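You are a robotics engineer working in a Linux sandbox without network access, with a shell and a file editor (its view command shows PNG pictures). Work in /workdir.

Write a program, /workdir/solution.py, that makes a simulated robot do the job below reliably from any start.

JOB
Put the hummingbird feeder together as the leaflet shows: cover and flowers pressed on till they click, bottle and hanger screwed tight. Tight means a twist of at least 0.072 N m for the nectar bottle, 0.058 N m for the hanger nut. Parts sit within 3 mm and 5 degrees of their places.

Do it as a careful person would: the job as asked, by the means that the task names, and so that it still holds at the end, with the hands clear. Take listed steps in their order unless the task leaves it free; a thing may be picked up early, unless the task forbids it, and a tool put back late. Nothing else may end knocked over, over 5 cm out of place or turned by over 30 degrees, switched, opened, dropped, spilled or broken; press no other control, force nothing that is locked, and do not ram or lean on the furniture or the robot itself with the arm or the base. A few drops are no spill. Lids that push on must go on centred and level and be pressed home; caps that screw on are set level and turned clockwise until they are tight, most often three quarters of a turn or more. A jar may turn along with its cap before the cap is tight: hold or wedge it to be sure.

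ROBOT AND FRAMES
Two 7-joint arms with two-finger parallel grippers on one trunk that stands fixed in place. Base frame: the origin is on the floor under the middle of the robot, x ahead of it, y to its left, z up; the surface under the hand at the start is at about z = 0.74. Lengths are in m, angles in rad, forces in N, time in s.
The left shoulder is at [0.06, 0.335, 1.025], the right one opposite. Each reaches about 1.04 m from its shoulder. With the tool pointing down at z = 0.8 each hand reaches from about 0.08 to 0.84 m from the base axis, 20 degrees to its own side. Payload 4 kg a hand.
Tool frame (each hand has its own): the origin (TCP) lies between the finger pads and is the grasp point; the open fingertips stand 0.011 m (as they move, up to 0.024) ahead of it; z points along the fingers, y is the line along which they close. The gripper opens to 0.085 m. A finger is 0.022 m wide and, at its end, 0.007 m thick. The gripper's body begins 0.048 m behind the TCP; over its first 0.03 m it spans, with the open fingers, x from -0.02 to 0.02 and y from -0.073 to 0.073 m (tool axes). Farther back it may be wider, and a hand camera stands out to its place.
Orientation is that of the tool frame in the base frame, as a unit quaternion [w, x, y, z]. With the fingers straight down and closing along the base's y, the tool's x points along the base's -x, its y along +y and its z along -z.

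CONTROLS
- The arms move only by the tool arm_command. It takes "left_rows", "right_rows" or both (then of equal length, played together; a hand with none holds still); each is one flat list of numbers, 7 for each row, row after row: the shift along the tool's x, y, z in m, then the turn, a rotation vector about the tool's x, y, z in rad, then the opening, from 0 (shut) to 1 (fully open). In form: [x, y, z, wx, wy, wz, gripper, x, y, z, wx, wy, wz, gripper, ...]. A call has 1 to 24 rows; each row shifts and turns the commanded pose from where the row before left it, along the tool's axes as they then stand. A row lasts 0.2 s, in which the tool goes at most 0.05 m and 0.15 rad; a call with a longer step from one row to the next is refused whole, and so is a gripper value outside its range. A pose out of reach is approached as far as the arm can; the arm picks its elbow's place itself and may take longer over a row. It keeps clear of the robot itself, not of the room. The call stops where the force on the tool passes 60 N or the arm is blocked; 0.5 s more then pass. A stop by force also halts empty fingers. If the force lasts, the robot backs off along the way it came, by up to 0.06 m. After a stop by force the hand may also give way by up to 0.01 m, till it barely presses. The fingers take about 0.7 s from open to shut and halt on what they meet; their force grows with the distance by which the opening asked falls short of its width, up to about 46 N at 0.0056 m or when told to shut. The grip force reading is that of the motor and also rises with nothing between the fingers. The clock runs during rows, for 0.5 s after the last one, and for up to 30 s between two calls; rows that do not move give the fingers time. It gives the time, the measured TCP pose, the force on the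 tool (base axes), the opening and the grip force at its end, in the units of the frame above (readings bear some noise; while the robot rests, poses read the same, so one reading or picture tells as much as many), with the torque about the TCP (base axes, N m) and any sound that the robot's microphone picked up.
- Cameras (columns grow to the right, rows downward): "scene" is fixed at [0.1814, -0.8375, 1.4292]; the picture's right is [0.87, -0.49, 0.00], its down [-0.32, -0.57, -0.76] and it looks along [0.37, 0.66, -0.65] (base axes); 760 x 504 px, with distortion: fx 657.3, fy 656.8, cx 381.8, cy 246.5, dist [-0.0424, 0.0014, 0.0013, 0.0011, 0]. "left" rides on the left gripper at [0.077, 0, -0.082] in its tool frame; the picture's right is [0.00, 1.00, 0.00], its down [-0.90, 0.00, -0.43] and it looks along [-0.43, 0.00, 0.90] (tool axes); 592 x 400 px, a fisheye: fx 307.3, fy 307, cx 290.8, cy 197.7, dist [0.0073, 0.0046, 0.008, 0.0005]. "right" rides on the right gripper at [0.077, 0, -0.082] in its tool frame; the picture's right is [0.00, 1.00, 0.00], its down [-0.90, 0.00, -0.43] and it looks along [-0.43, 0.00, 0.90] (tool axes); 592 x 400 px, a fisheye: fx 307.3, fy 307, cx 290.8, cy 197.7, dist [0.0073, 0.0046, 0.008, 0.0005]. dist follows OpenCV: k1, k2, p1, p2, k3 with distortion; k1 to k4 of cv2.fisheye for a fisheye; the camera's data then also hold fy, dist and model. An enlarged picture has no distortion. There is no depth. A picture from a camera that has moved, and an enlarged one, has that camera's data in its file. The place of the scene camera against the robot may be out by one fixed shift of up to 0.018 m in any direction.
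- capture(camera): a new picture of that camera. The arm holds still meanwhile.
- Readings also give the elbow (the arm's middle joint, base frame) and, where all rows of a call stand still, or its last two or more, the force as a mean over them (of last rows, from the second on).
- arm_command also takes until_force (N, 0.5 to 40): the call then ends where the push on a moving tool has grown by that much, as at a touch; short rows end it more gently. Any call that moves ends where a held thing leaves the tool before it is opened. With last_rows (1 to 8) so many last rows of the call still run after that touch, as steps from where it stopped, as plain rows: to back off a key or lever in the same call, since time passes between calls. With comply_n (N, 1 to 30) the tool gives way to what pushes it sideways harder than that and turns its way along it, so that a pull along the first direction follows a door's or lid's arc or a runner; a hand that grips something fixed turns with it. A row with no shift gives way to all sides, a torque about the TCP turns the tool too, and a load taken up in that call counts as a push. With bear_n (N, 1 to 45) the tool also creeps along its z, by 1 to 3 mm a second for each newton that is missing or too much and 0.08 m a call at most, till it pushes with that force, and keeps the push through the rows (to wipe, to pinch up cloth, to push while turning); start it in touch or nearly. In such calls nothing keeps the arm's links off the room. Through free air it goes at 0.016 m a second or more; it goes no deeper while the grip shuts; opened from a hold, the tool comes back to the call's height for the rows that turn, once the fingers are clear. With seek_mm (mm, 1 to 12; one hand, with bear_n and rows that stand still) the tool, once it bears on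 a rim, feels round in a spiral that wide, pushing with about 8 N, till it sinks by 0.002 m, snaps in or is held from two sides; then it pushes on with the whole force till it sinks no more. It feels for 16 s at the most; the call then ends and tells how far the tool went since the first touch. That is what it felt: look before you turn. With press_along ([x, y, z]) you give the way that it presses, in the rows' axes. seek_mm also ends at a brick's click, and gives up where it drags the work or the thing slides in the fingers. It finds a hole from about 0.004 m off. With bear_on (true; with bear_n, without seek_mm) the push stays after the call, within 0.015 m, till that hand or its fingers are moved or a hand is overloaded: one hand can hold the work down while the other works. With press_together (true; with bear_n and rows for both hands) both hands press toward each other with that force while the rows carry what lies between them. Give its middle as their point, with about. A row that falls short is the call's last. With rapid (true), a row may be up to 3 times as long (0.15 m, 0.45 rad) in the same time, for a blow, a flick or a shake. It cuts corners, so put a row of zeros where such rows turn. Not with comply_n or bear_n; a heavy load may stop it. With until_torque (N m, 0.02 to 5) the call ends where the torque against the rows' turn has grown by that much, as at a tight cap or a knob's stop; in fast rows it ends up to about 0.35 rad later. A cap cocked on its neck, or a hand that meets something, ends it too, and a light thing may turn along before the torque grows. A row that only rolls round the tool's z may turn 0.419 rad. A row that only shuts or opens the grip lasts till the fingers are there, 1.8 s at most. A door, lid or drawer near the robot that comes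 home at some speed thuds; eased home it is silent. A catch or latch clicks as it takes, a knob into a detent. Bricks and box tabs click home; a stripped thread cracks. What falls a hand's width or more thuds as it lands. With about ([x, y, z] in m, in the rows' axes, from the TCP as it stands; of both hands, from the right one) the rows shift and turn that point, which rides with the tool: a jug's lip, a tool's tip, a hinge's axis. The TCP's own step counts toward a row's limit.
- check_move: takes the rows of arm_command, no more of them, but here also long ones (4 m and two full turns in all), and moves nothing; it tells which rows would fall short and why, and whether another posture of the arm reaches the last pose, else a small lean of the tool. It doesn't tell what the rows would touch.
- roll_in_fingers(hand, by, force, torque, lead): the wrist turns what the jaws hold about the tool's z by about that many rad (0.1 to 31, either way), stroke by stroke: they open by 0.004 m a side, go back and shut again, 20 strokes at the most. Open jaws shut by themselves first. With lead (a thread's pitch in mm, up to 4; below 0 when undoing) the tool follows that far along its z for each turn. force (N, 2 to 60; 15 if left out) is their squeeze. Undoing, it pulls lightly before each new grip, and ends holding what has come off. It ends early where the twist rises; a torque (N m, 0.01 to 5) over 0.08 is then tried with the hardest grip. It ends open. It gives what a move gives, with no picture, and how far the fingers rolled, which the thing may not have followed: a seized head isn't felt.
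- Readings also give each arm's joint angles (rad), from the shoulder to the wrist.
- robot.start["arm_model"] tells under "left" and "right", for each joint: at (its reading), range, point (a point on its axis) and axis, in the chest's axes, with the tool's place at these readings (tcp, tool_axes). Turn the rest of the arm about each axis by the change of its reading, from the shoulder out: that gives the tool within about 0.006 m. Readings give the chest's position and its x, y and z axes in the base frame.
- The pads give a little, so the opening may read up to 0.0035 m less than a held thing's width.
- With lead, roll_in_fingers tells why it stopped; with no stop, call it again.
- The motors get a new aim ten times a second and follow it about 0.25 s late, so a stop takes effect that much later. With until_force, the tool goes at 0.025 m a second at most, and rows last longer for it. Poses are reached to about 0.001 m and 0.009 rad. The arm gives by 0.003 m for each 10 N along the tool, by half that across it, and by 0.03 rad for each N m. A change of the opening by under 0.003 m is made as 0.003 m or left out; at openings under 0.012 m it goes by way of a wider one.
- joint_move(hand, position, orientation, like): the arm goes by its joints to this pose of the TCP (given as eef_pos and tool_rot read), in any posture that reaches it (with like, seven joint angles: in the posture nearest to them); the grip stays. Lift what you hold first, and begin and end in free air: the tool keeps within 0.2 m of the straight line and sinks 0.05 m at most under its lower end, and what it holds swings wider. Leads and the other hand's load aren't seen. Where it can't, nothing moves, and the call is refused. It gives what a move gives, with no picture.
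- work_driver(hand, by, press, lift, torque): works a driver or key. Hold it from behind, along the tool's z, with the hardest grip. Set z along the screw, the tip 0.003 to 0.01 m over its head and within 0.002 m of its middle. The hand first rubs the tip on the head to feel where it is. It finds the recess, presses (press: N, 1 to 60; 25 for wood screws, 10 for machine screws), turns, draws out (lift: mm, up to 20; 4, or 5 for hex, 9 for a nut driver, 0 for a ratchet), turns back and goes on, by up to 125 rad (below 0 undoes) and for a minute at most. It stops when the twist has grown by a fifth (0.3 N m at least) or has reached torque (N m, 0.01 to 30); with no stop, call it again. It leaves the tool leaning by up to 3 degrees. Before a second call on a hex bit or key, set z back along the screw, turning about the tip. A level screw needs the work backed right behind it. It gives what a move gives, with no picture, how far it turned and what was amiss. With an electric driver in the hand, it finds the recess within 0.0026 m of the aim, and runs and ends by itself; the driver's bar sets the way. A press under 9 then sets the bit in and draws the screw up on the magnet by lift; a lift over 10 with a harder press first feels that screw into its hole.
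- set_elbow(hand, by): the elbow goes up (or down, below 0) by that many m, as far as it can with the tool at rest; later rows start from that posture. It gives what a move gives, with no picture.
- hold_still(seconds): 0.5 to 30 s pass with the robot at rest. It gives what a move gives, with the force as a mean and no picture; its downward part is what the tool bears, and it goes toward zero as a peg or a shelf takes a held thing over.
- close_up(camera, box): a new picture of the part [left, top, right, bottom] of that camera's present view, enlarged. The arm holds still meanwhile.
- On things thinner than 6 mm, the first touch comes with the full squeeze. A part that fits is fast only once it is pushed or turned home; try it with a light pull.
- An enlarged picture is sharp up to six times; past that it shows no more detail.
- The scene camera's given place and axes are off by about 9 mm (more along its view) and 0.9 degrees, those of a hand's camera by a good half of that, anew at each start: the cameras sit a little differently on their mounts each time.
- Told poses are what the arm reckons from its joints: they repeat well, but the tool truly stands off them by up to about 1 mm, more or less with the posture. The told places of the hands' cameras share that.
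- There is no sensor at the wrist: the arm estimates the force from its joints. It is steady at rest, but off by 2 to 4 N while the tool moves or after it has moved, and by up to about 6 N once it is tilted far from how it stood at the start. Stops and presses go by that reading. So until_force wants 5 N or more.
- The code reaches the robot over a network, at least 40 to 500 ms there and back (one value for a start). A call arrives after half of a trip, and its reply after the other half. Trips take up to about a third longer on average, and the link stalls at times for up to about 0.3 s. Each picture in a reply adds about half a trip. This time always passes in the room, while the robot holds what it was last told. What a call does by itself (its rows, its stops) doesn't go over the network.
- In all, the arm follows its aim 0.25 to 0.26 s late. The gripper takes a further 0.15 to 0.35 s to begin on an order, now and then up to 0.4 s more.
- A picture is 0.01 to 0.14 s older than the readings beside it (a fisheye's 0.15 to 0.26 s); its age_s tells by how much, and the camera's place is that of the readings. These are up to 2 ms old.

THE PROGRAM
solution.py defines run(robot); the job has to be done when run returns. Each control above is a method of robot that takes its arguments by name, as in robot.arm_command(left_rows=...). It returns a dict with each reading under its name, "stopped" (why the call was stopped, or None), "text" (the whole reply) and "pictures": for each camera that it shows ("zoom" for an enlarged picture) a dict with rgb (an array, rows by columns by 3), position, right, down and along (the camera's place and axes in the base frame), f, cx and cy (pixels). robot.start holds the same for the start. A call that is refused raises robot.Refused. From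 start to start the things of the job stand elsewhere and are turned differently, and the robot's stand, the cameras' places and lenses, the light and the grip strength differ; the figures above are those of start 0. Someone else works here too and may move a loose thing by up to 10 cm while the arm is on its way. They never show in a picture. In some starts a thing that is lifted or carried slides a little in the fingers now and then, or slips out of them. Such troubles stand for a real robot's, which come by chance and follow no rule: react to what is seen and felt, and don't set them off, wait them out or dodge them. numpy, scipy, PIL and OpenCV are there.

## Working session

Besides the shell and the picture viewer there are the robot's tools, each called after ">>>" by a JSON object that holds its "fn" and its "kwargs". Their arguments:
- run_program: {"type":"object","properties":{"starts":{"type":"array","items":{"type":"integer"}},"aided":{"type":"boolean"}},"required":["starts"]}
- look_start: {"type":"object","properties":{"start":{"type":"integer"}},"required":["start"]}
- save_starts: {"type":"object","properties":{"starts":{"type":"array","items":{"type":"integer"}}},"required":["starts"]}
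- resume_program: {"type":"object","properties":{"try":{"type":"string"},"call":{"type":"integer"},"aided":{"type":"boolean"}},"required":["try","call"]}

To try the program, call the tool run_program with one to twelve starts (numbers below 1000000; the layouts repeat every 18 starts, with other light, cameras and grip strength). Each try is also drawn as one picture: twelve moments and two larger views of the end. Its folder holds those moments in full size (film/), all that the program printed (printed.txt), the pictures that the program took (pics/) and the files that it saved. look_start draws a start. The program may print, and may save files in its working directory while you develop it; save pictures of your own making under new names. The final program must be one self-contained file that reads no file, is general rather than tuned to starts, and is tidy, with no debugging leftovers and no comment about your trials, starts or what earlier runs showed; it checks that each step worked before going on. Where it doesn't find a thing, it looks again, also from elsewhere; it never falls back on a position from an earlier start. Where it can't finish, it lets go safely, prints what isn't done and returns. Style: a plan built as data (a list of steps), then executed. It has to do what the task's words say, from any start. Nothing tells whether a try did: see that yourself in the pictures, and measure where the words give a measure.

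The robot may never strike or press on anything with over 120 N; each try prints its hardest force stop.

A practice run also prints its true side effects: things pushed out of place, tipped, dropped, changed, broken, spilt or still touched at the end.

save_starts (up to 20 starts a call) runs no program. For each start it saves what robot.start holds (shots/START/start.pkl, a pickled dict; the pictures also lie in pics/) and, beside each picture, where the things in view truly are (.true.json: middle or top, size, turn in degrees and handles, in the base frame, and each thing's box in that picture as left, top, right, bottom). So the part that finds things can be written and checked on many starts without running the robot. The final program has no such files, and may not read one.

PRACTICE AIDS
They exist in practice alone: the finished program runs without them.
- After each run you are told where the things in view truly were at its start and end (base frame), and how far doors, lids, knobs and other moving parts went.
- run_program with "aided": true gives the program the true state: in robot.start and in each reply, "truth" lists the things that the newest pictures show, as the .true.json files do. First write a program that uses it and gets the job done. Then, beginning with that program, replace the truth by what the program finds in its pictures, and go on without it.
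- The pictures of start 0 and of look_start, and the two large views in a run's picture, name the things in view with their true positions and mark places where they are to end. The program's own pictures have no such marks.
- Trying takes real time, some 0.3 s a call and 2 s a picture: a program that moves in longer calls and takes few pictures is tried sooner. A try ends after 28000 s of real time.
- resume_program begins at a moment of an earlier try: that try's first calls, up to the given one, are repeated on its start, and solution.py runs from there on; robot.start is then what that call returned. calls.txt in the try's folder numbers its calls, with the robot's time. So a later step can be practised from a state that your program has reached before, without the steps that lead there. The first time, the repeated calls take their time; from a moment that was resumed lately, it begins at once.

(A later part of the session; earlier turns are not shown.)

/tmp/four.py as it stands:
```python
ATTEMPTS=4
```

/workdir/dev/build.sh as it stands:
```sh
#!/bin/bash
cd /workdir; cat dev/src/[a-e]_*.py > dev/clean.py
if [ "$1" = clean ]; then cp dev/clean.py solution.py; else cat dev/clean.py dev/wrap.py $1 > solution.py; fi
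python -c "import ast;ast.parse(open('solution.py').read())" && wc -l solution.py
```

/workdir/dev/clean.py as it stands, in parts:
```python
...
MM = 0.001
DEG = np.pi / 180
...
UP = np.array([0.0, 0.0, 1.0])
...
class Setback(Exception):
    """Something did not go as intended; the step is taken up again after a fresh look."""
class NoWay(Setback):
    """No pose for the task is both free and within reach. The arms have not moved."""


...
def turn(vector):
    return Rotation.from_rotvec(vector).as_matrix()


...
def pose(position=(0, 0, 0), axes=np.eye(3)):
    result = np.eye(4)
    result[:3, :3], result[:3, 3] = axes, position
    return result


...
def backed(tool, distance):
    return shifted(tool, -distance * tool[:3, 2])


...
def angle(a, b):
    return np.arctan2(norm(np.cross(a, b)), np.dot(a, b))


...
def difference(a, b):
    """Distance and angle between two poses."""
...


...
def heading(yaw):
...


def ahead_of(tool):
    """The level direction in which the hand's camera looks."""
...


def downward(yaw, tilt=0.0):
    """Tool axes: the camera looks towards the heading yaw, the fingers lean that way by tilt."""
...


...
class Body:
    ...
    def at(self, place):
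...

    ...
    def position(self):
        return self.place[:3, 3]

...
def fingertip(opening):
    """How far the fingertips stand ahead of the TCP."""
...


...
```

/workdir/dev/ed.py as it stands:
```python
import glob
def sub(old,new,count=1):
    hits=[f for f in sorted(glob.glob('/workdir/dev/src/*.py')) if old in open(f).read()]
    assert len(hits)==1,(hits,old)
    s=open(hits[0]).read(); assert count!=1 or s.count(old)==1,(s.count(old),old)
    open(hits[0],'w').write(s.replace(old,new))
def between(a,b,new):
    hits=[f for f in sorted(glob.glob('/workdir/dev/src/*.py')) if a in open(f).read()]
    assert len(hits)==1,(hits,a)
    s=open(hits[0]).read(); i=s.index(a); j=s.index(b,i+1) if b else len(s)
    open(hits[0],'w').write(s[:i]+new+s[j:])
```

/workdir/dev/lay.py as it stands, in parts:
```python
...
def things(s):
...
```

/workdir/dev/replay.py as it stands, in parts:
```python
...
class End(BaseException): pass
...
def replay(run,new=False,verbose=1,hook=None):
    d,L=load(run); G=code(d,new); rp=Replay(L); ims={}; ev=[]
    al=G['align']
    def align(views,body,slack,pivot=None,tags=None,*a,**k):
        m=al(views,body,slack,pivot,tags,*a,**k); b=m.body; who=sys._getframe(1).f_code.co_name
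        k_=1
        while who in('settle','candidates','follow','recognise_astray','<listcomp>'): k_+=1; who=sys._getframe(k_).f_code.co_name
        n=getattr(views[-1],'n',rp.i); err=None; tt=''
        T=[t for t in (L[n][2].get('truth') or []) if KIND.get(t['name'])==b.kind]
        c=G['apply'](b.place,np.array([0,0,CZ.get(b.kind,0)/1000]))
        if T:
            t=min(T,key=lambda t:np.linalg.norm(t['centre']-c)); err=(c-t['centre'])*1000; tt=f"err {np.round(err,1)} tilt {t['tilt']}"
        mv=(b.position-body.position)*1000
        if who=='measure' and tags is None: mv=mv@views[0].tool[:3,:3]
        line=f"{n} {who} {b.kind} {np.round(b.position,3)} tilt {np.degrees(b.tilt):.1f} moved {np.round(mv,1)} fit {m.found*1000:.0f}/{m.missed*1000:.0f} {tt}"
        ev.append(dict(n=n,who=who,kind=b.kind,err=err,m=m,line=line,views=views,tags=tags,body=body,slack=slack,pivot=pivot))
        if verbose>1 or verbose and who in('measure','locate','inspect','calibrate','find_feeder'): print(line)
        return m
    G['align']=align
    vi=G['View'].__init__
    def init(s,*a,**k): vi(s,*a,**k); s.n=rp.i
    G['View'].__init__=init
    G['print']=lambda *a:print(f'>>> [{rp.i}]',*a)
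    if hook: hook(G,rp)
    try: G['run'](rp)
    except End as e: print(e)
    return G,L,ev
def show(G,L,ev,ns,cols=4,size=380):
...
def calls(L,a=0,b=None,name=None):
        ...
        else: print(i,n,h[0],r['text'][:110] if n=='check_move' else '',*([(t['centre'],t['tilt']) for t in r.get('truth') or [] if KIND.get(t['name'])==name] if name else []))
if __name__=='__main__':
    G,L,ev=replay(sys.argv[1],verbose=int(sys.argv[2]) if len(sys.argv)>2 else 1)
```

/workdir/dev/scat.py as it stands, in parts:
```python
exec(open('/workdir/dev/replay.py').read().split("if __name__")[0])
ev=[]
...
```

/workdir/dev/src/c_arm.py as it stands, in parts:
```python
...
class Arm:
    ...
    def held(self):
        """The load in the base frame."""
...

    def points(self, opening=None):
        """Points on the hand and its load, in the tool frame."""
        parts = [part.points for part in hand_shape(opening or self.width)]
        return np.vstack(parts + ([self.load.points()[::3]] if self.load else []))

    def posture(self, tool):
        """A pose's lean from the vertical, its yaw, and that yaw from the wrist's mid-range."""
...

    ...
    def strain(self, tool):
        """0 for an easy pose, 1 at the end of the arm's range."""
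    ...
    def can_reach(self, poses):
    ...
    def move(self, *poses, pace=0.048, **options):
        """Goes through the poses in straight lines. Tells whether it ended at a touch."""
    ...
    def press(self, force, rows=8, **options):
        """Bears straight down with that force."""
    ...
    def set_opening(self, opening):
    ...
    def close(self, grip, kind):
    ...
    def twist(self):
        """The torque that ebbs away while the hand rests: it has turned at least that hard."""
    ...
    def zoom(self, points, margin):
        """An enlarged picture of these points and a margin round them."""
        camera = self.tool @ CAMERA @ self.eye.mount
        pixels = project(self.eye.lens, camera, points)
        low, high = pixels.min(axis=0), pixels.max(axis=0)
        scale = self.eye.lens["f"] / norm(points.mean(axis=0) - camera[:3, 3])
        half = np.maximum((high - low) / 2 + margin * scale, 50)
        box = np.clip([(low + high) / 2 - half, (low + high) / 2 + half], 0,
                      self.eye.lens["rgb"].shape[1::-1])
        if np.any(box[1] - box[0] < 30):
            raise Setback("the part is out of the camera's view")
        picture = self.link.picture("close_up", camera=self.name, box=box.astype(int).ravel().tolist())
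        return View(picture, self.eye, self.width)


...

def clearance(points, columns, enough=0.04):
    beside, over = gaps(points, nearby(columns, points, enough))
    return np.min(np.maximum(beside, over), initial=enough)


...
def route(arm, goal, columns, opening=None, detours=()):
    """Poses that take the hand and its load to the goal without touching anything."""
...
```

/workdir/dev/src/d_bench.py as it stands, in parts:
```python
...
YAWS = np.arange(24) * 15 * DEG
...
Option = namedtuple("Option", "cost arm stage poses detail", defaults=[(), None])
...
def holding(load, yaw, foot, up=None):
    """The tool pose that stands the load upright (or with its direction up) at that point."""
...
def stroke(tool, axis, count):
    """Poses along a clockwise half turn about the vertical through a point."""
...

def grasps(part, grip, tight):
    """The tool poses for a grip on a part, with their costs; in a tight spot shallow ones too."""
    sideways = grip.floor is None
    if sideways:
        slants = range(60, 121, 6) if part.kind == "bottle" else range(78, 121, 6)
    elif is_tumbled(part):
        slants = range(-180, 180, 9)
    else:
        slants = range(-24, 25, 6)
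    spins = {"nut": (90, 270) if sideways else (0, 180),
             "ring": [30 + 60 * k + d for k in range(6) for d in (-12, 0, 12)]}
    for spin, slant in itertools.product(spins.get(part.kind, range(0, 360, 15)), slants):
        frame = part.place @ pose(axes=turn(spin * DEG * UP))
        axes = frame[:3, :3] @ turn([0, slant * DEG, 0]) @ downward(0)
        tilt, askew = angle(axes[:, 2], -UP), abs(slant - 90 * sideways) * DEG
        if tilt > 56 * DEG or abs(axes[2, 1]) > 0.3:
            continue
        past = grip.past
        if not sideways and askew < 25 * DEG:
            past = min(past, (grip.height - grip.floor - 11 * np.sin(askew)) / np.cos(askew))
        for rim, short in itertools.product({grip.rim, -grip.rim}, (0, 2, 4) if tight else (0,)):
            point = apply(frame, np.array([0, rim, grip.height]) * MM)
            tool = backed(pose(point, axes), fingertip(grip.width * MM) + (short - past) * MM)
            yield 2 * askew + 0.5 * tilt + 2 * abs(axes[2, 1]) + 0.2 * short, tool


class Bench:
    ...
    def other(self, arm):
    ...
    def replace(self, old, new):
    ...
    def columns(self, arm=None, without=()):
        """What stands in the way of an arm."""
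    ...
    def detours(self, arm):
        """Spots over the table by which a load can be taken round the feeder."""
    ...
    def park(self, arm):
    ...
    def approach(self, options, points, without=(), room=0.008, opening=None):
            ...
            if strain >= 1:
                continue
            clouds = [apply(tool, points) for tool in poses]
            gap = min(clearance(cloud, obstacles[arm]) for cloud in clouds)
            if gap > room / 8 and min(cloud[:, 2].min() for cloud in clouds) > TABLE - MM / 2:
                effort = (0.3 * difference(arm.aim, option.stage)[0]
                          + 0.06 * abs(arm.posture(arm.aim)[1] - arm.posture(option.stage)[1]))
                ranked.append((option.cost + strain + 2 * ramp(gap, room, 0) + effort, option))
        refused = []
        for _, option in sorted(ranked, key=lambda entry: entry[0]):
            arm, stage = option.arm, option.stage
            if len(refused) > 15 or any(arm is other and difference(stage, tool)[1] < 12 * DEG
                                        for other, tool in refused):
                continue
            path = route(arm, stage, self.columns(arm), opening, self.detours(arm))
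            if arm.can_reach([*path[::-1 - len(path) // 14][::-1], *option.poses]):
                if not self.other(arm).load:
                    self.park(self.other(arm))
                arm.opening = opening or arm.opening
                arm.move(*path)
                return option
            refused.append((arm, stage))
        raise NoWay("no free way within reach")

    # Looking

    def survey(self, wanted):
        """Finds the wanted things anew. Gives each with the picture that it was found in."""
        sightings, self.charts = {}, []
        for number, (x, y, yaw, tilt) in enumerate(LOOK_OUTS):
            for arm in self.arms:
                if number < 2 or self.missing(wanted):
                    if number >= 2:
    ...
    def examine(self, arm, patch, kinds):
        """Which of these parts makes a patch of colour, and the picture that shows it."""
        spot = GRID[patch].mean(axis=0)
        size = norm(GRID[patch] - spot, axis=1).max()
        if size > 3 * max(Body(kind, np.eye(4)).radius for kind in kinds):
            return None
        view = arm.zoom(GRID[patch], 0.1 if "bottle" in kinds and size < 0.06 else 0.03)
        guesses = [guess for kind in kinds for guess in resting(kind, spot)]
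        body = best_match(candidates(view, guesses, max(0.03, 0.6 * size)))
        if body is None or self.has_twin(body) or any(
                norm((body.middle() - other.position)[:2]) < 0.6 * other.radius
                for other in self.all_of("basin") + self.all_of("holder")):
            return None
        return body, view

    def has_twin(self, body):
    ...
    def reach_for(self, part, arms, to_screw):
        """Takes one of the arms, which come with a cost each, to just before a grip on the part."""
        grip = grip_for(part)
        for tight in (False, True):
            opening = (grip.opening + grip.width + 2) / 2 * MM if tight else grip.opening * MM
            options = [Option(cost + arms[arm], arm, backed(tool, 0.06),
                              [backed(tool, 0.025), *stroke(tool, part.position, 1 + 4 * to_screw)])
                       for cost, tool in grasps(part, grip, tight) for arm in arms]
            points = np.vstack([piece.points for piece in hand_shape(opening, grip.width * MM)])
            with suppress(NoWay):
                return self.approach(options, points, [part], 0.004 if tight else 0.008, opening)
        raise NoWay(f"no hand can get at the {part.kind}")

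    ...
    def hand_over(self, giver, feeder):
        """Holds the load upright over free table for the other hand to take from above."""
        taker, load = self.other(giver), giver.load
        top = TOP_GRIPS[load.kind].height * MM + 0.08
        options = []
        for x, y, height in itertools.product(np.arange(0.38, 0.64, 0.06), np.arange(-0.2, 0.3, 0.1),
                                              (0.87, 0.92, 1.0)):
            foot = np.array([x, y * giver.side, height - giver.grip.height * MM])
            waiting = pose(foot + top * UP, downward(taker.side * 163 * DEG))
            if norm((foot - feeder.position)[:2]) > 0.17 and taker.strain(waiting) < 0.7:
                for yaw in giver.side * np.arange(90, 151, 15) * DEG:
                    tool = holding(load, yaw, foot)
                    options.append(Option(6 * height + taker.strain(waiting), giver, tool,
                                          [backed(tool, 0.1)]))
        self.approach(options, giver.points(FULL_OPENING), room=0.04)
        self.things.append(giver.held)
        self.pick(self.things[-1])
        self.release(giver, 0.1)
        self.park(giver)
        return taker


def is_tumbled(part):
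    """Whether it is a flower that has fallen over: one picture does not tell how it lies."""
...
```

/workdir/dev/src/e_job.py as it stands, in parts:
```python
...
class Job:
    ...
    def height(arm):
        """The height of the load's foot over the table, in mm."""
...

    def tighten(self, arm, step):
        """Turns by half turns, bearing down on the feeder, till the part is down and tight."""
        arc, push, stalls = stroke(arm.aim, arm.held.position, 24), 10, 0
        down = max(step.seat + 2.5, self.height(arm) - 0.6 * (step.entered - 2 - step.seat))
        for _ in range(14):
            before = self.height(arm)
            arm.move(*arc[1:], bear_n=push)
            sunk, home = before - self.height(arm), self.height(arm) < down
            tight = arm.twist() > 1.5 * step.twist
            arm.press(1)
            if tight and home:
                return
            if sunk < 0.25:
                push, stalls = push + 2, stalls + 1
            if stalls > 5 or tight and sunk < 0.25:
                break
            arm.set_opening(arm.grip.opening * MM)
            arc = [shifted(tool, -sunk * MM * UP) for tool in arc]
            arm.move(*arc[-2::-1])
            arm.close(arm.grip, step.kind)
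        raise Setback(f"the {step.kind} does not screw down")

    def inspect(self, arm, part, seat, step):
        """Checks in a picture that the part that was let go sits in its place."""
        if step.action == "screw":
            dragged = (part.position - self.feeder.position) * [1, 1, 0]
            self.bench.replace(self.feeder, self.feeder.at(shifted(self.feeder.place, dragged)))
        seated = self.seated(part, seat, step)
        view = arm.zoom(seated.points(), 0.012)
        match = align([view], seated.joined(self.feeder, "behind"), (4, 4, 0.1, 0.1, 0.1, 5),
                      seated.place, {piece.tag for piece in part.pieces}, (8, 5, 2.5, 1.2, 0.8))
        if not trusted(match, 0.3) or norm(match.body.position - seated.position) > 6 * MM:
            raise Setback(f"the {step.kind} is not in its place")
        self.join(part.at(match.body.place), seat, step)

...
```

>>> {"fn": "run_program", "kwargs": {"starts": [1,3,4,8,9], "aided": true}}

```text
start 1: the program ran to its end; ended at 1045 s after 701 calls; force stops 0; side effects: none; picture: runs/034_start1/film.png
truly, at the start (base frame, m): feeder basin middle [0.662, -0.068, 0.754], turned -105.0 degrees; perch ring middle [0.653, 0.132, 0.747], turned 87.0 degrees; bottle seal middle [0.428, -0.251, 0.744], turned -72.0 degrees; rain guard middle [0.562, -0.494, 0.757], turned -126.0 degrees; ant moat middle [0.523, 0.129, 0.75], turned -9.0 degrees; basin cover middle [0.773, -0.244, 0.756], turned -99.0 degrees; feeder flower middle [0.475, -0.095, 0.751], turned -127.0 degrees; feeder flower middle [0.657, -0.376, 0.751], turned 100.0 degrees; feeder flower middle [0.453, -0.361, 0.751], turned -45.0 degrees; feeder flower middle [0.801, -0.378, 0.751], turned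 -94.0 degrees; feeder flower middle [0.529, -0.022, 0.751], turned 105.0 degrees; feeder flower middle [0.473, -0.033, 0.751], turned 18.0 degrees; nectar bottle middle [0.894, 0.178, 0.769], turned 12.0 degrees; hanger nut middle [0.606, 0.259, 0.748], turned -94.0 degrees; flower holder middle [0.535, -0.295, 0.749], turned -90.0 degrees
truly, at the end (base frame, m): feeder basin middle [0.634, -0.083, 0.754], turned -77.0 degrees; perch ring middle [0.635, -0.083, 0.753], turned 130.0 degrees; bottle seal middle [0.634, -0.084, 0.776], turned -43.0 degrees; rain guard middle [0.634, -0.083, 0.899], turned 110.0 degrees; ant moat middle [0.635, -0.082, 0.926], turned -169.0 degrees; basin cover middle [0.634, -0.083, 0.777], turned -77.0 degrees; feeder flower middle [0.601, -0.113, 0.772], turned -63.0 degrees; feeder flower middle [0.644, -0.127, 0.772], turned 123.0 degrees; feeder flower middle [0.677, -0.096, 0.772], turned -65.0 degrees; feeder flower middle [0.667, -0.052, 0.772], turned -51.0 degrees; feeder flower middle [0.591, -0.069, 0.772], turned 135.0 degrees; feeder flower middle [0.624, -0.039, 0.772], turned 51.0 degrees; nectar bottle middle [0.634, -0.083, 0.862], turned 128.0 degrees; hanger nut middle [0.634, -0.083, 0.955], turned -60.0 degrees; flower holder middle [0.535, -0.295, 0.749], turned -90.0 degrees
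bottle: the fingers missed the bottle
nut: the part slipped out of the fingers
nut: the nut cannot be brought to its seat
The feeder is together.
calls 701 time 1045.0

start 3: the program ran to its end; ended at 769 s after 485 calls; force stops 0; side effects: none; picture: runs/034_start3/film.png
truly, at the start (base frame, m): feeder basin middle [0.556, 0.079, 0.754], turned -86.0 degrees; perch ring middle [0.587, 0.306, 0.747], turned 166.0 degrees; bottle seal middle [0.627, 0.581, 0.744], turned -96.0 degrees; rain guard middle [0.564, -0.371, 0.757], turned 58.0 degrees; ant moat middle [0.837, 0.424, 0.75], turned -163.0 degrees; basin cover middle [0.628, -0.132, 0.756], turned -83.0 degrees; feeder flower middle [0.653, -0.255, 0.751], turned -119.0 degrees; feeder flower middle [0.505, -0.035, 0.751], turned -72.0 degrees; feeder flower middle [0.359, -0.143, 0.751], turned -169.0 degrees; feeder flower middle [0.449, 0.034, 0.751], turned -172.0 degrees; feeder flower middle [0.726, 0.098, 0.751], turned -134.0 degrees; feeder flower middle [0.752, -0.083, 0.751], turned 83.0 degrees; nectar bottle middle [0.547, 0.494, 0.769], turned -162.0 degrees; hanger nut middle [0.405, 0.359, 0.748], turned 32.0 degrees; flower holder middle [0.485, -0.145, 0.749], turned -90.0 degrees
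truly, at the end (base frame, m): feeder basin middle [0.556, 0.084, 0.754], turned -49.0 degrees; perch ring middle [0.556, 0.084, 0.753], turned -147.0 degrees; bottle seal middle [0.556, 0.084, 0.776], turned -64.0 degrees; rain guard middle [0.556, 0.084, 0.899], turned -52.0 degrees; ant moat middle [0.556, 0.084, 0.926], turned 36.0 degrees; basin cover middle [0.556, 0.084, 0.777], turned -39.0 degrees; feeder flower middle [0.563, 0.129, 0.772], turned -143.0 degrees; feeder flower middle [0.591, 0.056, 0.772], turned 19.0 degrees; feeder flower middle [0.521, 0.112, 0.772], turned -68.0 degrees; feeder flower middle [0.55, 0.04, 0.772], turned -128.0 degrees; feeder flower middle [0.514, 0.068, 0.772], turned 119.0 degrees; nectar bottle middle [0.556, 0.084, 0.862], turned 133.0 degrees; hanger nut middle [0.556, 0.084, 0.955], turned -150.0 degrees
The feeder is together.
calls 485 time 768.9

start 4: the program ran to its end; ended at 802 s after 515 calls; force stops 0; side effects: none; picture: runs/034_start4/film.png
truly, at the start (base frame, m): feeder basin middle [0.544, -0.09, 0.754], turned 1.0 degrees; perch ring middle [0.618, 0.193, 0.747], turned -41.0 degrees; bottle seal middle [0.403, 0.127, 0.744], turned 128.0 degrees; rain guard middle [0.62, -0.454, 0.757], turned -16.0 degrees; ant moat middle [0.428, 0.051, 0.75], turned -15.0 degrees; basin cover middle [0.672, -0.285, 0.756], turned -74.0 degrees; feeder flower middle [0.418, -0.011, 0.751], turned -48.0 degrees; feeder flower middle [0.377, -0.129, 0.751], turned -26.0 degrees; feeder flower middle [0.486, -0.455, 0.751], turned -89.0 degrees; feeder flower middle [0.411, -0.078, 0.751], turned -144.0 degrees; feeder flower middle [0.382, -0.404, 0.751], turned 152.0 degrees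; feeder flower middle [0.443, -0.161, 0.751], turned -121.0 degrees; nectar bottle middle [0.721, -0.054, 0.769], turned -92.0 degrees; hanger nut middle [0.658, 0.377, 0.748], turned 7.0 degrees; flower holder middle [0.485, -0.295, 0.749], turned -90.0 degrees
truly, at the end (base frame, m): feeder basin middle [0.557, -0.091, 0.754], turned 35.0 degrees; perch ring middle [0.557, -0.091, 0.753], turned -24.0 degrees; bottle seal middle [0.558, -0.092, 0.776], turned 168.0 degrees; rain guard middle [0.557, -0.091, 0.899], turned -174.0 degrees; ant moat middle [0.557, -0.091, 0.926], turned -173.0 degrees; basin cover middle [0.557, -0.091, 0.777], turned -41.0 degrees; feeder flower middle [0.523, -0.061, 0.772], turned 1.0 degrees; feeder flower middle [0.591, -0.12, 0.772], turned 12.0 degrees; feeder flower middle [0.515, -0.106, 0.772], turned -29.0 degrees; feeder flower middle [0.566, -0.047, 0.772], turned -117.0 degrees; feeder flower middle [0.6, -0.076, 0.772], turned -157.0 degrees; feeder flower middle [0.549, -0.135, 0.772], turned -86.0 degrees; nectar bottle middle [0.557, -0.091, 0.862], turned 24.0 degrees; hanger nut middle [0.557, -0.091, 0.955], turned -60.0 degrees; flower holder middle [0.485, -0.295, 0.749], turned -90.0 degrees
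flower: a flower that has fallen over is not to be made out
The feeder is together.
calls 515 time 801.6

start 8: the program ran to its end; ended at 496 s after 374 calls; force stops 0; side effects: none; picture: runs/034_start8/film.png
truly, at the start (base frame, m): feeder basin middle [0.665, -0.059, 0.754], turned 176.0 degrees; perch ring middle [0.725, 0.181, 0.747], turned -175.0 degrees; bottle seal middle [0.511, 0.169, 0.744], turned -36.0 degrees; rain guard middle [0.767, -0.438, 0.757], turned -55.0 degrees; ant moat middle [0.428, 0.067, 0.75], turned -49.0 degrees; basin cover middle [0.706, -0.225, 0.756], turned -88.0 degrees; feeder flower middle [0.541, -0.361, 0.751], turned 43.0 degrees; feeder flower middle [0.761, -0.328, 0.751], turned 27.0 degrees; feeder flower middle [0.627, -0.447, 0.751], turned -117.0 degrees; feeder flower middle [0.511, 0.041, 0.751], turned -166.0 degrees; feeder flower middle [0.682, -0.323, 0.751], turned -114.0 degrees; feeder flower middle [0.497, -0.016, 0.751], turned 87.0 degrees; nectar bottle middle [0.736, 0.36, 0.769], turned -12.0 degrees; hanger nut middle [0.516, 0.344, 0.748], turned 124.0 degrees; flower holder middle [0.535, -0.245, 0.749], turned -90.0 degrees
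truly, at the end (base frame, m): feeder basin middle [0.636, -0.081, 0.754], turned 176.0 degrees; perch ring middle [0.635, -0.081, 0.753], turned 175.0 degrees; bottle seal middle [0.635, -0.082, 0.776], turned -38.0 degrees; rain guard middle [0.767, -0.438, 0.757], turned -55.0 degrees; ant moat middle [0.428, 0.067, 0.75], turned -49.0 degrees; basin cover middle [0.636, -0.081, 0.777], turned -89.0 degrees; feeder flower middle [0.597, -0.059, 0.772], turned 35.0 degrees; feeder flower middle [0.675, -0.103, 0.772], turned 23.0 degrees; feeder flower middle [0.675, -0.058, 0.772], turned -120.0 degrees; feeder flower middle [0.637, -0.126, 0.772], turned -165.0 degrees; feeder flower middle [0.597, -0.104, 0.772], turned -139.0 degrees; feeder flower middle [0.636, -0.036, 0.772], turned 82.0 degrees; nectar bottle middle [0.736, 0.36, 0.769], turned -12.0 degrees; hanger nut middle [0.516, 0.344, 0.748], turned 124.0 degrees; flower holder middle [0.535, -0.245, 0.749], turned -90.0 degrees
bottle: no hand can get at the bottle
bottle: no hand can get at the bottle
bottle: no hand can get at the bottle
bottle: no hand can get at the bottle
Not done: bottle, guard, moat, nut
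calls 374 time 495.8

start 9: the program ran to its end; ended at 1041 s after 667 calls; force stops 0; side effects: none; picture: runs/034_start9/film.png
truly, at the start (base frame, m): feeder basin middle [0.605, -0.114, 0.754], turned -93.0 degrees; perch ring middle [0.467, 0.091, 0.747], turned -93.0 degrees; bottle seal middle [0.392, -0.15, 0.744], turned 114.0 degrees; rain guard middle [0.551, -0.517, 0.757], turned -78.0 degrees; ant moat middle [0.709, 0.182, 0.75], turned 26.0 degrees; basin cover middle [0.599, -0.32, 0.756], turned -87.0 degrees; feeder flower middle [0.48, -0.183, 0.751], turned 126.0 degrees; feeder flower middle [0.386, -0.216, 0.751], turned -76.0 degrees; feeder flower middle [0.343, -0.303, 0.751], turned 136.0 degrees; feeder flower middle [0.328, -0.182, 0.751], turned -167.0 degrees; feeder flower middle [0.678, -0.456, 0.751], turned 154.0 degrees; feeder flower middle [0.449, -0.504, 0.751], turned -72.0 degrees; nectar bottle middle [0.467, 0.285, 0.769], turned 132.0 degrees; hanger nut middle [0.334, 0.187, 0.748], turned 70.0 degrees; flower holder middle [0.435, -0.345, 0.749], turned -90.0 degrees; leaflet middle [0.847, -0.171, 0.873], turned -96.0 degrees
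truly, at the end (base frame, m): feeder basin middle [0.604, -0.116, 0.754], turned -65.0 degrees; perch ring middle [0.603, -0.117, 0.753], turned -60.0 degrees; bottle seal middle [0.604, -0.117, 0.776], turned 138.0 degrees; rain guard middle [0.604, -0.116, 0.899], turned 132.0 degrees; ant moat middle [0.604, -0.115, 0.926], turned -162.0 degrees; basin cover middle [0.604, -0.116, 0.777], turned -62.0 degrees; feeder flower middle [0.625, -0.155, 0.772], turned 151.0 degrees; feeder flower middle [0.559, -0.114, 0.772], turned -33.0 degrees; feeder flower middle [0.58, -0.154, 0.772], turned 166.0 degrees; feeder flower middle [0.582, -0.076, 0.772], turned -137.0 degrees; feeder flower middle [0.627, -0.078, 0.772], turned 180.0 degrees; feeder flower middle [0.649, -0.117, 0.772], turned -79.0 degrees; nectar bottle middle [0.604, -0.116, 0.862], turned 142.0 degrees; hanger nut middle [0.604, -0.116, 0.955], turned -75.0 degrees; flower holder middle [0.435, -0.345, 0.749], turned -90.0 degrees
ring: the fingers missed the ring
guard: the part slipped out of the fingers
moat: no hand can get at the moat
The feeder is together.
calls 667 time 1041.3
```

```bash
cd /workdir/dev; cat > /tmp/b.py <<'EOF'
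exec(open('/workdir/dev/replay.py').read().split("if __name__")[0])
run,kind=sys.argv[1:3]
def hook(G,rp):
    B=G['Bench']; rf=B.reach_for
    def reach_for(self,part,arms,to_screw):
        try: return rf(self,part,arms,to_screw)
        except G['NoWay']:
            print('NOWAY',rp.i,part.kind,part.position,np.degrees(part.tilt),[a.name for a in arms])
            print([(t.kind,*np.round(t.position[:2],2).tolist()) for t in self.things])
            pickle.dump(dict(things=[(t.kind,t.place,[tuple(p) for p in t.pieces]) for t in self.things],i=self.things.index(part)),open(f'/tmp/state_{run}.pkl','wb'))
            grip=G['grip_for'](part); pts=np.vstack([p.points for p in G['hand_shape'](grip.opening*1e-3,grip.width*1e-3)]); R=[]
            for arm in arms:
                cols=self.columns(arm,[part])
                for c,tool in G['grasps'](part,grip,False):
                    P=[G['backed'](tool,.06),G['backed'](tool,.025),tool]
                    R.append((arm.name,round(c,2),round(max(map(arm.strain,P)),2),round(1e3*min(G['clearance'](G['apply'](t,pts),cols) for t in P),1),round(1e3*(min(G['apply'](t,pts)[:,2].min() for t in P)-.74),1),round(np.degrees(arm.posture(tool)[2])),round(np.linalg.norm(G['backed'](tool,G['WRIST'])[:3,3]-arm.shoulder),3)))
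            for r in sorted(R,key=lambda r:r[2]+max(0,4-r[3])/10)[:10]: print(*r)
            calls(rp.L,rp.i-8,rp.i+1)
            raise End('')
    B.reach_for=reach_for
replay(run,verbose=0,hook=hook)
EOF
python /tmp/b.py 034_start8 bottle > /tmp/o1.txt & python /tmp/b.py 034_start9 moat > /tmp/o2.txt; wait; cut -c1-330 /tmp/o1.txt /tmp/o2.txt
```

```text
NOWAY 287 bottle [0.8164 0.3429 0.7675] 89.22459921427794 ['left', 'right']
[('leaflet', 0.87, -0.15), ('bottle', 0.82, 0.34), ('leaflet', 0.86, -0.19), ('guard', 0.77, -0.44), ('moat', 0.43, 0.07), ('nut', 0.5, 0.33), ('holder', 0.54, -0.25), ('basin', 0.64, -0.08)]
left 0.87 1.02 40.0 4.2 -169 0.714
left 0.65 1.05 40.0 5.3 -170 0.681
left 0.87 1.07 40.0 4.5 -172 0.648
left 1.1 1.09 40.0 3.6 -173 0.616
left 1.34 1.12 40.0 2.8 -174 0.584
left 1.59 1.15 40.0 2.2 -176 0.553
left 1.85 1.15 40.0 1.7 176 0.568
left 1.59 1.16 40.0 2.2 176 0.597
left 1.34 1.16 40.0 2.8 176 0.627
left 1.1 1.16 40.0 3.6 176 0.658
279  r 1  634.1 -83.2 816.0 F 2 2 2 w 48.6  
280  r 1  634.8 -82.8 841.3 F 3 1 1 w 48.6  
282  r 2  635.9 -83.1 831.8 F 0 0 2 w 7.0  
283  r 1  635.2 -83.5 832.4 F 0 1 0 w 7.0  
284  r 7 until_f=6 634.9 -83.6 804.0 F 0 2 1 w 7.0 touch 
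285  r 8 bear_n=12 635.9 -83.0 803.9 F -2 0 12 w 7.7  
286  r 8 bear_n=2 635.9 -83.3 803.9 F 2 1 2 w 7.0  
287  r 1  634.2 -83.2 830.4 F 2 0 0 w 7.0  

>>> [106] ring: the fingers missed the ring
>>> [423] guard: the part slipped out of the fingers
NOWAY 536 moat [0.5899 0.0895 0.74  ] 0.11490883648067388 ['left', 'right']
[('leaflet', 0.75, -0.37), ('leaflet', 0.74, -0.36), ('basin', 0.6, -0.12), ('leaflet', 0.74, -0.37), ('nut', 0.32, 0.19), ('leaflet', 0.75, -0.36), ('holder', 0.43, -0.34), ('moat', 0.59, 0.09)]
left 1.05 0.0 40.0 1.9 -113 0.491
left 1.05 0.0 40.0 1.9 -96 0.52
left 0.79 0.0 40.0 2.8 -99 0.534
left 0.53 0.0 40.0 3.8 -102 0.55
left 0.27 0.0 40.0 4.9 -105 0.568
left 0.0 0.0 40.0 6.0 -108 0.587
left 0.27 0.0 40.0 4.8 -111 0.607
left 0.53 0.0 40.0 3.8 -113 0.628
left 1.05 0.0 40.0 1.9 -80 0.554
left 0.79 0.0 40.0 2.8 -83 0.559
528 check_move r right hand would fall short: row 8, 9, 10, 11 (row 8: the arm would meet the other arm; short by 0.041 m and 0
529 check_move r right hand would fall short: row 8, 9, 10, 11 (row 8: the arm would meet the other arm; short by 0.02 m and 0.
530 check_move r right hand would fall short: row 8, 9, 10, 11 (row 8: the arm would meet the other arm; short by 0.044 m and 0
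531 check_move r right hand would fall short: row 8, 9, 10, 11 (row 8: the arm would meet the other arm; short by 0.02 m and 0.
532 check_move r right hand would fall short: row 8, 9, 10, 11 (row 8: the arm would meet the other arm; short by 0.047 m and 0
533 check_move r right hand would fall short: row 8, 9, 10, 11 (row 8: the arm would meet the other arm; short by 0.019 m and 0
534 check_move r right hand would fall short: row 8, 9, 10, 11 (row 8: the arm would meet the other arm; short by 0.021 m and 0
535 check_move r right hand would fall short: row 8, 9, 10, 11 (row 8: the arm would meet the other arm; short by 0.021 m and 0
536 check_move r right hand would fall short: row 8, 9, 10, 11 (row 8: the arm would meet the other arm; short by 0.031 m and 0
```

```bash
cd /workdir/dev; cat > /tmp/b.py <<'EOF'
exec(open('/workdir/dev/replay.py').read().split("if __name__")[0])
run=sys.argv[1]; marks=[]
def hook(G,rp):
    G['print']=lambda *a:(print(f'>>> [{rp.i}]',*a),marks.append(rp.i))
G,L,ev=replay(run,verbose=0,hook=hook)
if run=='034_start1':
    calls(L,marks[0]-14,marks[0]+1,'bottle'); print(); calls(L,marks[1]-6,marks[1]+1,'nut');print(); calls(L,marks[2]-30,marks[2]+1,'nut')
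    for e in ev:
        if marks[1]<e['n']<=marks[2] and e['kind']=='nut' and e['who']!='examine': print(e['line'])
else:
    calls(L,marks[0]-9,marks[0]+1,'x')
    for e in ev:
        if marks[0]-9<e['n']<=marks[0]: print(e['line'])
    ns=[i for i in range(marks[0]-9,marks[0]+1) if L[i][0]=='close_up']; show(G,L,[],ns,2,500)
    print([(t['centre'],t['tilt']) for t in L[ns[-1]][2]['truth'] if t['name']=='feeder flower'])
EOF
python /tmp/b.py 034_start1 > /tmp/o1.txt & python /tmp/b.py 034_start4 > /tmp/o2.txt; wait; cut -c1-170 /tmp/o1.txt; cut -c1-220 /tmp/o2.txt | tail -22
```

```text
>>> [326] bottle: the fingers missed the bottle
>>> [486] nut: the part slipped out of the fingers
>>> [607] nut: the nut cannot be brought to its seat
>>> [701] The feeder is together.
313 close_up r  ([0.643, -0.13, 0.899], 0)
314  r 5  634.9 -97.2 936.5 F -1 0 0 w 23.5  
315  r 1  634.0 -96.2 936.2 F -1 0 0 w 23.5  
316  r 1  634.9 -97.1 936.2 F -1 0 0 w 23.5  
317  r 5 until_f=6 634.6 -96.7 927.9 F 0 0 0 w 23.5 touch 
318  r 23 bear_n=10 629.9 -73.8 926.1 F -2 -2 11 w 23.2  
319 hold r 0 seconds=3 630.0 -73.8 926.1 F -1 -2 11 w 23.2  
320 hold r 0 seconds=0.5 630.0 -73.8 926.1 F -1 -2 11 w 23.2  
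321  r 8 bear_n=1 628.6 -73.1 926.4 F -1 0 0 w 23.2  
322  r 1  628.8 -73.2 926.8 F -1 -1 1 w 40.0  
323  r 23  635.0 -96.9 926.9 F 0 1 1 w 40.0  
324  r 1  636.2 -97.5 930.7 F 0 0 7 w 7.5  
325  r 1  636.2 -97.5 930.7 F 0 1 1 w 40.3  
326  r 2  640.7 -116.1 972.9 F -1 0 1 w 40.3  

481  l 2  595.6 258.5 826.4 F 2 1 -2 w 35.1  
482  l 2 until_f=10 614.9 257.2 769.2 F 2 1 0 w 35.1  
483  l 1  614.9 257.2 769.4 F 2 1 0 w 20.9  
485  l 24  468.9 5.9 837.6 F 1 2 0 w 20.9  
486  l 2  441.2 17.6 871.3 F 2 3 -2 w 0.0  the held thing left the tool; the commanded pose is now the thud

577  l 2  439.5 0.3 843.5 F 0 0 -1 w 38.0  
579 close_up l  ([0.44, 0.0, 0.759], 0)
581  l 2  441.3 0.1 843.3 F 0 1 0 w 38.0  
582  l 2 until_f=10 440.5 -0.5 783.0 F 1 0 3 w 38.0  
583  l 1  440.7 -0.2 783.1 F 1 1 2 w 4.9  
585  l 3  440.3 0.1 808.2 F 0 1 0 w 4.9  
586  l 9 until_f=5 440.6 -0.5 782.9 F 1 2 0 w 4.9 touch 
587  l 1  440.7 -0.6 782.9 F 1 1 0 w 38.0  
588  l 2  439.6 -0.2 832.4 F 0 -1 1 w 38.0  
589 check_move r right hand would fall short: row 6, 7, 8, 9 (row 6: the arm would meet the other arm; short by 0.03 m and 0.08 ([0.44, -0.001, 0.759], 0)
590 check_move r right hand would fall short: row 6, 7, 8, 9 (row 6: the arm would meet the other arm; short by 0.018 m and 0.0 ([0.44, -0.001, 0.759], 0)
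591 check_move r right hand would fall short: row 7, 8, 9 (row 7: the arm would meet the other arm; short by 0.074 m and 0.227  ([0.44, -0.001, 0.759], 0)
592 check_move r right hand would fall short: row 6, 7, 8, 9 (row 6: the arm would meet the other arm; short by 0.037 m and 0.1 ([0.44, -0.001, 0.759], 0)
593 check_move r right hand would fall short: row 7, 8, 9 (row 7: the arm would meet the other arm; short by 0.072 m and 0.227  ([0.44, -0.001, 0.759], 0)
594 check_move r right hand would fall short: row 6, 7, 8, 9 (row 6: the arm would meet the other arm; short by 0.031 m and 0.0 ([0.44, -0.001, 0.759], 0)
596  l 2  440.2 0.1 842.6 F 0 -1 -1 w 38.0  
598 close_up l  ([0.44, -0.001, 0.759], 0)
600  l 2  440.4 -0.3 844.0 F 0 -1 -1 w 38.0  
601  l 2 until_f=10 440.8 -1.0 784.3 F 1 0 -1 w 38.0  
602  l 1  440.8 -1.0 784.2 F 1 0 0 w 4.9  
604  l 3  440.2 -0.2 809.1 F 0 0 -1 w 4.9  
605  l 9 until_f=5 440.5 -0.8 783.9 F 0 1 1 w 4.9 touch 
606  l 1  440.6 -0.8 783.9 F 0 0 0 w 38.0  
607  l 2  440.4 -0.2 834.2 F 0 0 1 w 38.0  
514 locate nut [0.409 0.012 0.74 ] tilt 0.0 moved [ 0.5 -1.8  0. ] fit 51/82 err [  6.3 -16.7  11.7] tilt 108
514 locate nut [0.409 0.012 0.754] tilt 108.7 moved [-1.4 -0.5 -0.1] fit 178/1 err [ 0.1  1.  -0.1] tilt 108
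524 locate nut [0.381 0.    0.867] tilt 0.6 moved [ 0.2  0.4 -0.5] fit 93/19 err [-0.1 -0.  -0.5] tilt 0
524 locate nut [0.381 0.    0.867] tilt 0.8 moved [0.4 0.4 0. ] fit 91/19 err [ 0.2 -0.   0. ] tilt 0
546 locate nut [ 0.44  -0.001  0.74 ] tilt 0.0 moved [ 0.1  0.2 -0. ] fit 108/1 err [0.4 0.1 0.7] tilt 0
561 locate nut [ 0.441 -0.001  0.74 ] tilt 0.0 moved [ 0.3 -0.2 -0. ] fit 108/2 err [ 0.5 -0.4  0.7] tilt 0
579 locate nut [ 0.441 -0.     0.74 ] tilt 0.0 moved [ 0.1 -0.1 -0. ] fit 111/1 err [ 0.6 -0.   0.7] tilt 0
598 locate nut [ 0.441 -0.001  0.74 ] tilt 0.0 moved [ 0.1  0.1 -0. ] fit 109/1 err [0.6 0.2 0.7] tilt 0
217  r 24  708.5 -50.8 891.5 F -1 -1 0 w 85.2  
218  r 14  722.0 -67.8 892.7 F 0 -1 0 w 85.2  
220 close_up r 
220 search flower [0.713 0.01  0.784] tilt 63.0 moved [1.3 3.2 3. ] fit 29/174 err [136.3  57.3  17.1] tilt 0
220 search flower [0.714 0.01  0.786] tilt 61.9 moved [0.8 0.1 1.7] fit 33/157 err [135.7  57.2  19. ] tilt 0
220 search flower [ 0.715 -0.013  0.782] tilt 91.5 moved [-0.9  2.3  0.3] fit 34/169 err [141.2  53.4   9.5] tilt 0
220 search flower [ 0.715 -0.014  0.781] tilt 90.7 moved [-0.5 -0.5 -0.5] fit 31/172 err [141.1  52.6   9.2] tilt 0
220 search flower [0.723 0.003 0.801] tilt 150.7 moved [ 2.   3.9 -1.7] fit 25/156 err [138.9  56.7  18.7] tilt 0
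220 search flower [0.724 0.004 0.799] tilt 146.5 moved [ 0.7  1.1 -1.7] fit 31/152 err [139.4  56.9  17.4] tilt 0
220 search flower [ 0.722 -0.008  0.774] tilt 73.2 moved [ 2.   7.6 -3.6] fit 37/161 err [139.3  59.4   5.1] tilt 0
220 search flower [ 0.725 -0.005  0.771] tilt 74.4 moved [ 2.3  3.1 -3. ] fit 34/135 err [140.   61.9   1.9] tilt 0
220 search flower [ 0.733 -0.002  0.791] tilt 120.3 moved [ 0.3  1.9 -0.5] fit 45/158 err [143.1  54.8  13.7] tilt 0
220 search flower [ 0.733 -0.003  0.791] tilt 119.5 moved [ 0.4 -0.2 -0.5] fit 82/154 err [143.4  55.   13.4] tilt 0
220 search flower [ 0.721 -0.012  0.771] tilt 56.5 moved [ 2.5  3.3 -3.9] fit 26/175 err [144.   53.6   5.3] tilt 0
220 search flower [ 0.722 -0.012  0.771] tilt 57.9 moved [ 1.1 -0.1 -0.5] fit 33/165 err [144.2  53.9   4.5] tilt 0
220 search flower [0.718 0.008 0.78 ] tilt 45.0 moved [1.3 3.3 2.9] fit 25/170 err [138.1  56.9  15.8] tilt 0
220 search flower [0.716 0.009 0.783] tilt 47.9 moved [-1.7  1.6  2.9] fit 27/156 err [136.4  58.1  18.2] tilt 0
220 search flower [0.704 0.003 0.772] tilt 66.1 moved [-0.9  7.6 -4. ] fit 69/136 err [133.8  59.9   4.3] tilt 0
220 search flower [0.704 0.006 0.77 ] tilt 66.3 moved [ 0.2  2.1 -1.3] fit 37/145 err [133.8  60.6   2.9] tilt 0
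220 search flower [ 0.721 -0.023  0.741] tilt 58.3 moved [-1.9  0.6 -1.2] fit 4/231 err [150.2  34.1 -25.3] tilt 0
220 search flower [ 0.72  -0.022  0.741] tilt 59.9 moved [-0.7  1.3 -0.1] fit 6/200 err [149.7  35.  -25.7] tilt 0
[([0.536, -0.046, 0.772], 0), ([0.56, -0.133, 0.772], 0), ([0.486, -0.455, 0.751], 0), ([0.58, -0.057, 0.772], 0), ([0.382, -0.404, 0.751], 0), ([0.516, -0.121, 0.772], 0)]
```

```bash
cd /workdir/dev; cat > /tmp/e.py <<'EOF'
exec(open('/workdir/dev/ed.py').read())
sub('''    """No pose for the task is both free and within reach. The arms have not moved."""''','''    """No pose for the task is both free and within reach. No load has been moved."""''')
between('        refused = []\n        for _, option in sorted(ranked','    # Looking','''        refused = {arm: [] for arm in self.arms}
        for _, option in sorted(ranked, key=lambda entry: entry[0]):
            arm, stage = option.arm, option.stage
            if len(refused[arm]) > 12 or any(difference(stage, tool)[1] < 12 * DEG
                                             for tool in refused[arm]):
                continue
            if not self.other(arm).load:
                self.park(self.other(arm))
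            path = route(arm, stage, self.columns(arm), opening, self.detours(arm))
            if arm.can_reach([*path[::-1 - len(path) // 14][::-1], *option.poses]):
                arm.opening = opening or arm.opening
                arm.move(*path)
                return option
            refused[arm].append(stage)
        raise NoWay("no free way within reach")

''')
sub('''            yield 2 * askew + 0.5 * tilt + 2 * abs(axes[2, 1]) + 0.2 * short, tool
''','''            cost = 2 * askew + 0.5 * tilt + 2 * abs(axes[2, 1]) + 0.2 * short
            yield cost, tool
            if sideways:
                yield cost + 1.5, tool @ pose(axes=turn(np.pi * UP))
''')
sub('''                for yaw in giver.side * np.arange(90, 151, 15) * DEG:
                    tool = holding(load, yaw, foot)
                    options.append(Option(6 * height + taker.strain(waiting), giver, tool,
                                          [backed(tool, 0.1)]))
''','''                tools = [holding(load, yaw, foot) for yaw in YAWS]
                options += [Option(6 * height + taker.strain(waiting), giver, tool,
                                   [backed(tool, 0.1)]) for tool in tools
                            if angle(ahead_of_fingers(tool), heading(-giver.side * 60 * DEG)) < 32 * DEG]
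'''.replace('ahead_of_fingers(tool)','tool[:3, 2] * [1, 1, 0]'))
sub('''        if body is None or self.has_twin(body) or any(''','''        if body is None or is_tumbled(body) or self.has_twin(body) or any(''')
between('    def tighten(','    def inspect(','''    def tighten(self, arm, step):
        """Turns by half turns, bearing down on the feeder, till the part is down and tight."""
        push, stalls, first = 10, 0, ahead_of(arm.aim)
        down = max(step.seat + 2.5, self.height(arm) - 0.6 * (step.entered - 2 - step.seat))
        for _ in range(14):
            before = self.height(arm)
            arm.move(*stroke(arm.aim, arm.held.position, 24)[1:], bear_n=push)
            sunk, home = before - self.height(arm), self.height(arm) < down
            tight = arm.twist() > 1.5 * step.twist
            part = arm.held
            arm.press(1)
            if tight and home:
                return
            if sunk < 0.25:
                push, stalls = push + 2, stalls + 1
            if stalls > 5 or tight and sunk < 0.25:
                break
            arm.set_opening(arm.grip.opening * MM)
            tool = gripping(part.position + arm.grip.height * MM * UP,
                            downward(np.arctan2(first[1], first[0])), arm.grip, arm.grip.past)
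            arm.move(*stroke(tool, part.position, 24)[::-1])
            arm.close(arm.grip, step.kind)
            arm.load = part.at(inv(arm.tool) @ part.place)
        raise Setback(f"the {step.kind} does not screw down")

''')
sub('''            tool = backed(pose(point, axes), fingertip(grip.width * MM) + (short - past) * MM)
''','''            tool = gripping(point, axes, grip, past - short)
''')
sub('''def grasps(part''','''def gripping(point, axes, grip, past):
    """The tool pose whose closed fingertips stand so many mm past a point."""
    return backed(pose(point, axes), fingertip(grip.width * MM) - past * MM)


def grasps(part''')
EOF
python /tmp/e.py; ./build.sh /tmp/four.py; grep -n "def hand_over" -A24 src/d_bench.py
```

```text
1799 solution.py
390:    def hand_over(self, giver, feeder):
391-        """Holds the load upright over free table for the other hand to take from above."""
392-        taker, load = self.other(giver), giver.load
393-        top = TOP_GRIPS[load.kind].height * MM + 0.08
394-        options = []
395-        for x, y, height in itertools.product(np.arange(0.38, 0.64, 0.06), np.arange(-0.2, 0.3, 0.1),
396-                                              (0.87, 0.92, 1.0)):
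397-            foot = np.array([x, y * giver.side, height - giver.grip.height * MM])
398-            waiting = pose(foot + top * UP, downward(taker.side * 163 * DEG))
399-            if norm((foot - feeder.position)[:2]) > 0.17 and taker.strain(waiting) < 0.7:
400-                tools = [holding(load, yaw, foot) for yaw in YAWS]
401-                options += [Option(6 * height + taker.strain(waiting), giver, tool,
402-                                   [backed(tool, 0.1)]) for tool in tools
403-                            if angle(tool[:3, 2] * [1, 1, 0], heading(-giver.side * 60 * DEG)) < 32 * DEG]
404-        self.approach(options, giver.points(FULL_OPENING), room=0.04)
405-        self.things.append(giver.held)
406-        self.pick(self.things[-1])
407-        self.release(giver, 0.1)
408-        self.park(giver)
409-        return taker
410-
411-
412-def is_tumbled(part):
413-    """Whether it is a flower that has fallen over: one picture does not tell how it lies."""
414-    return part.kind == "flower" and part.tilt > 10 * DEG
```

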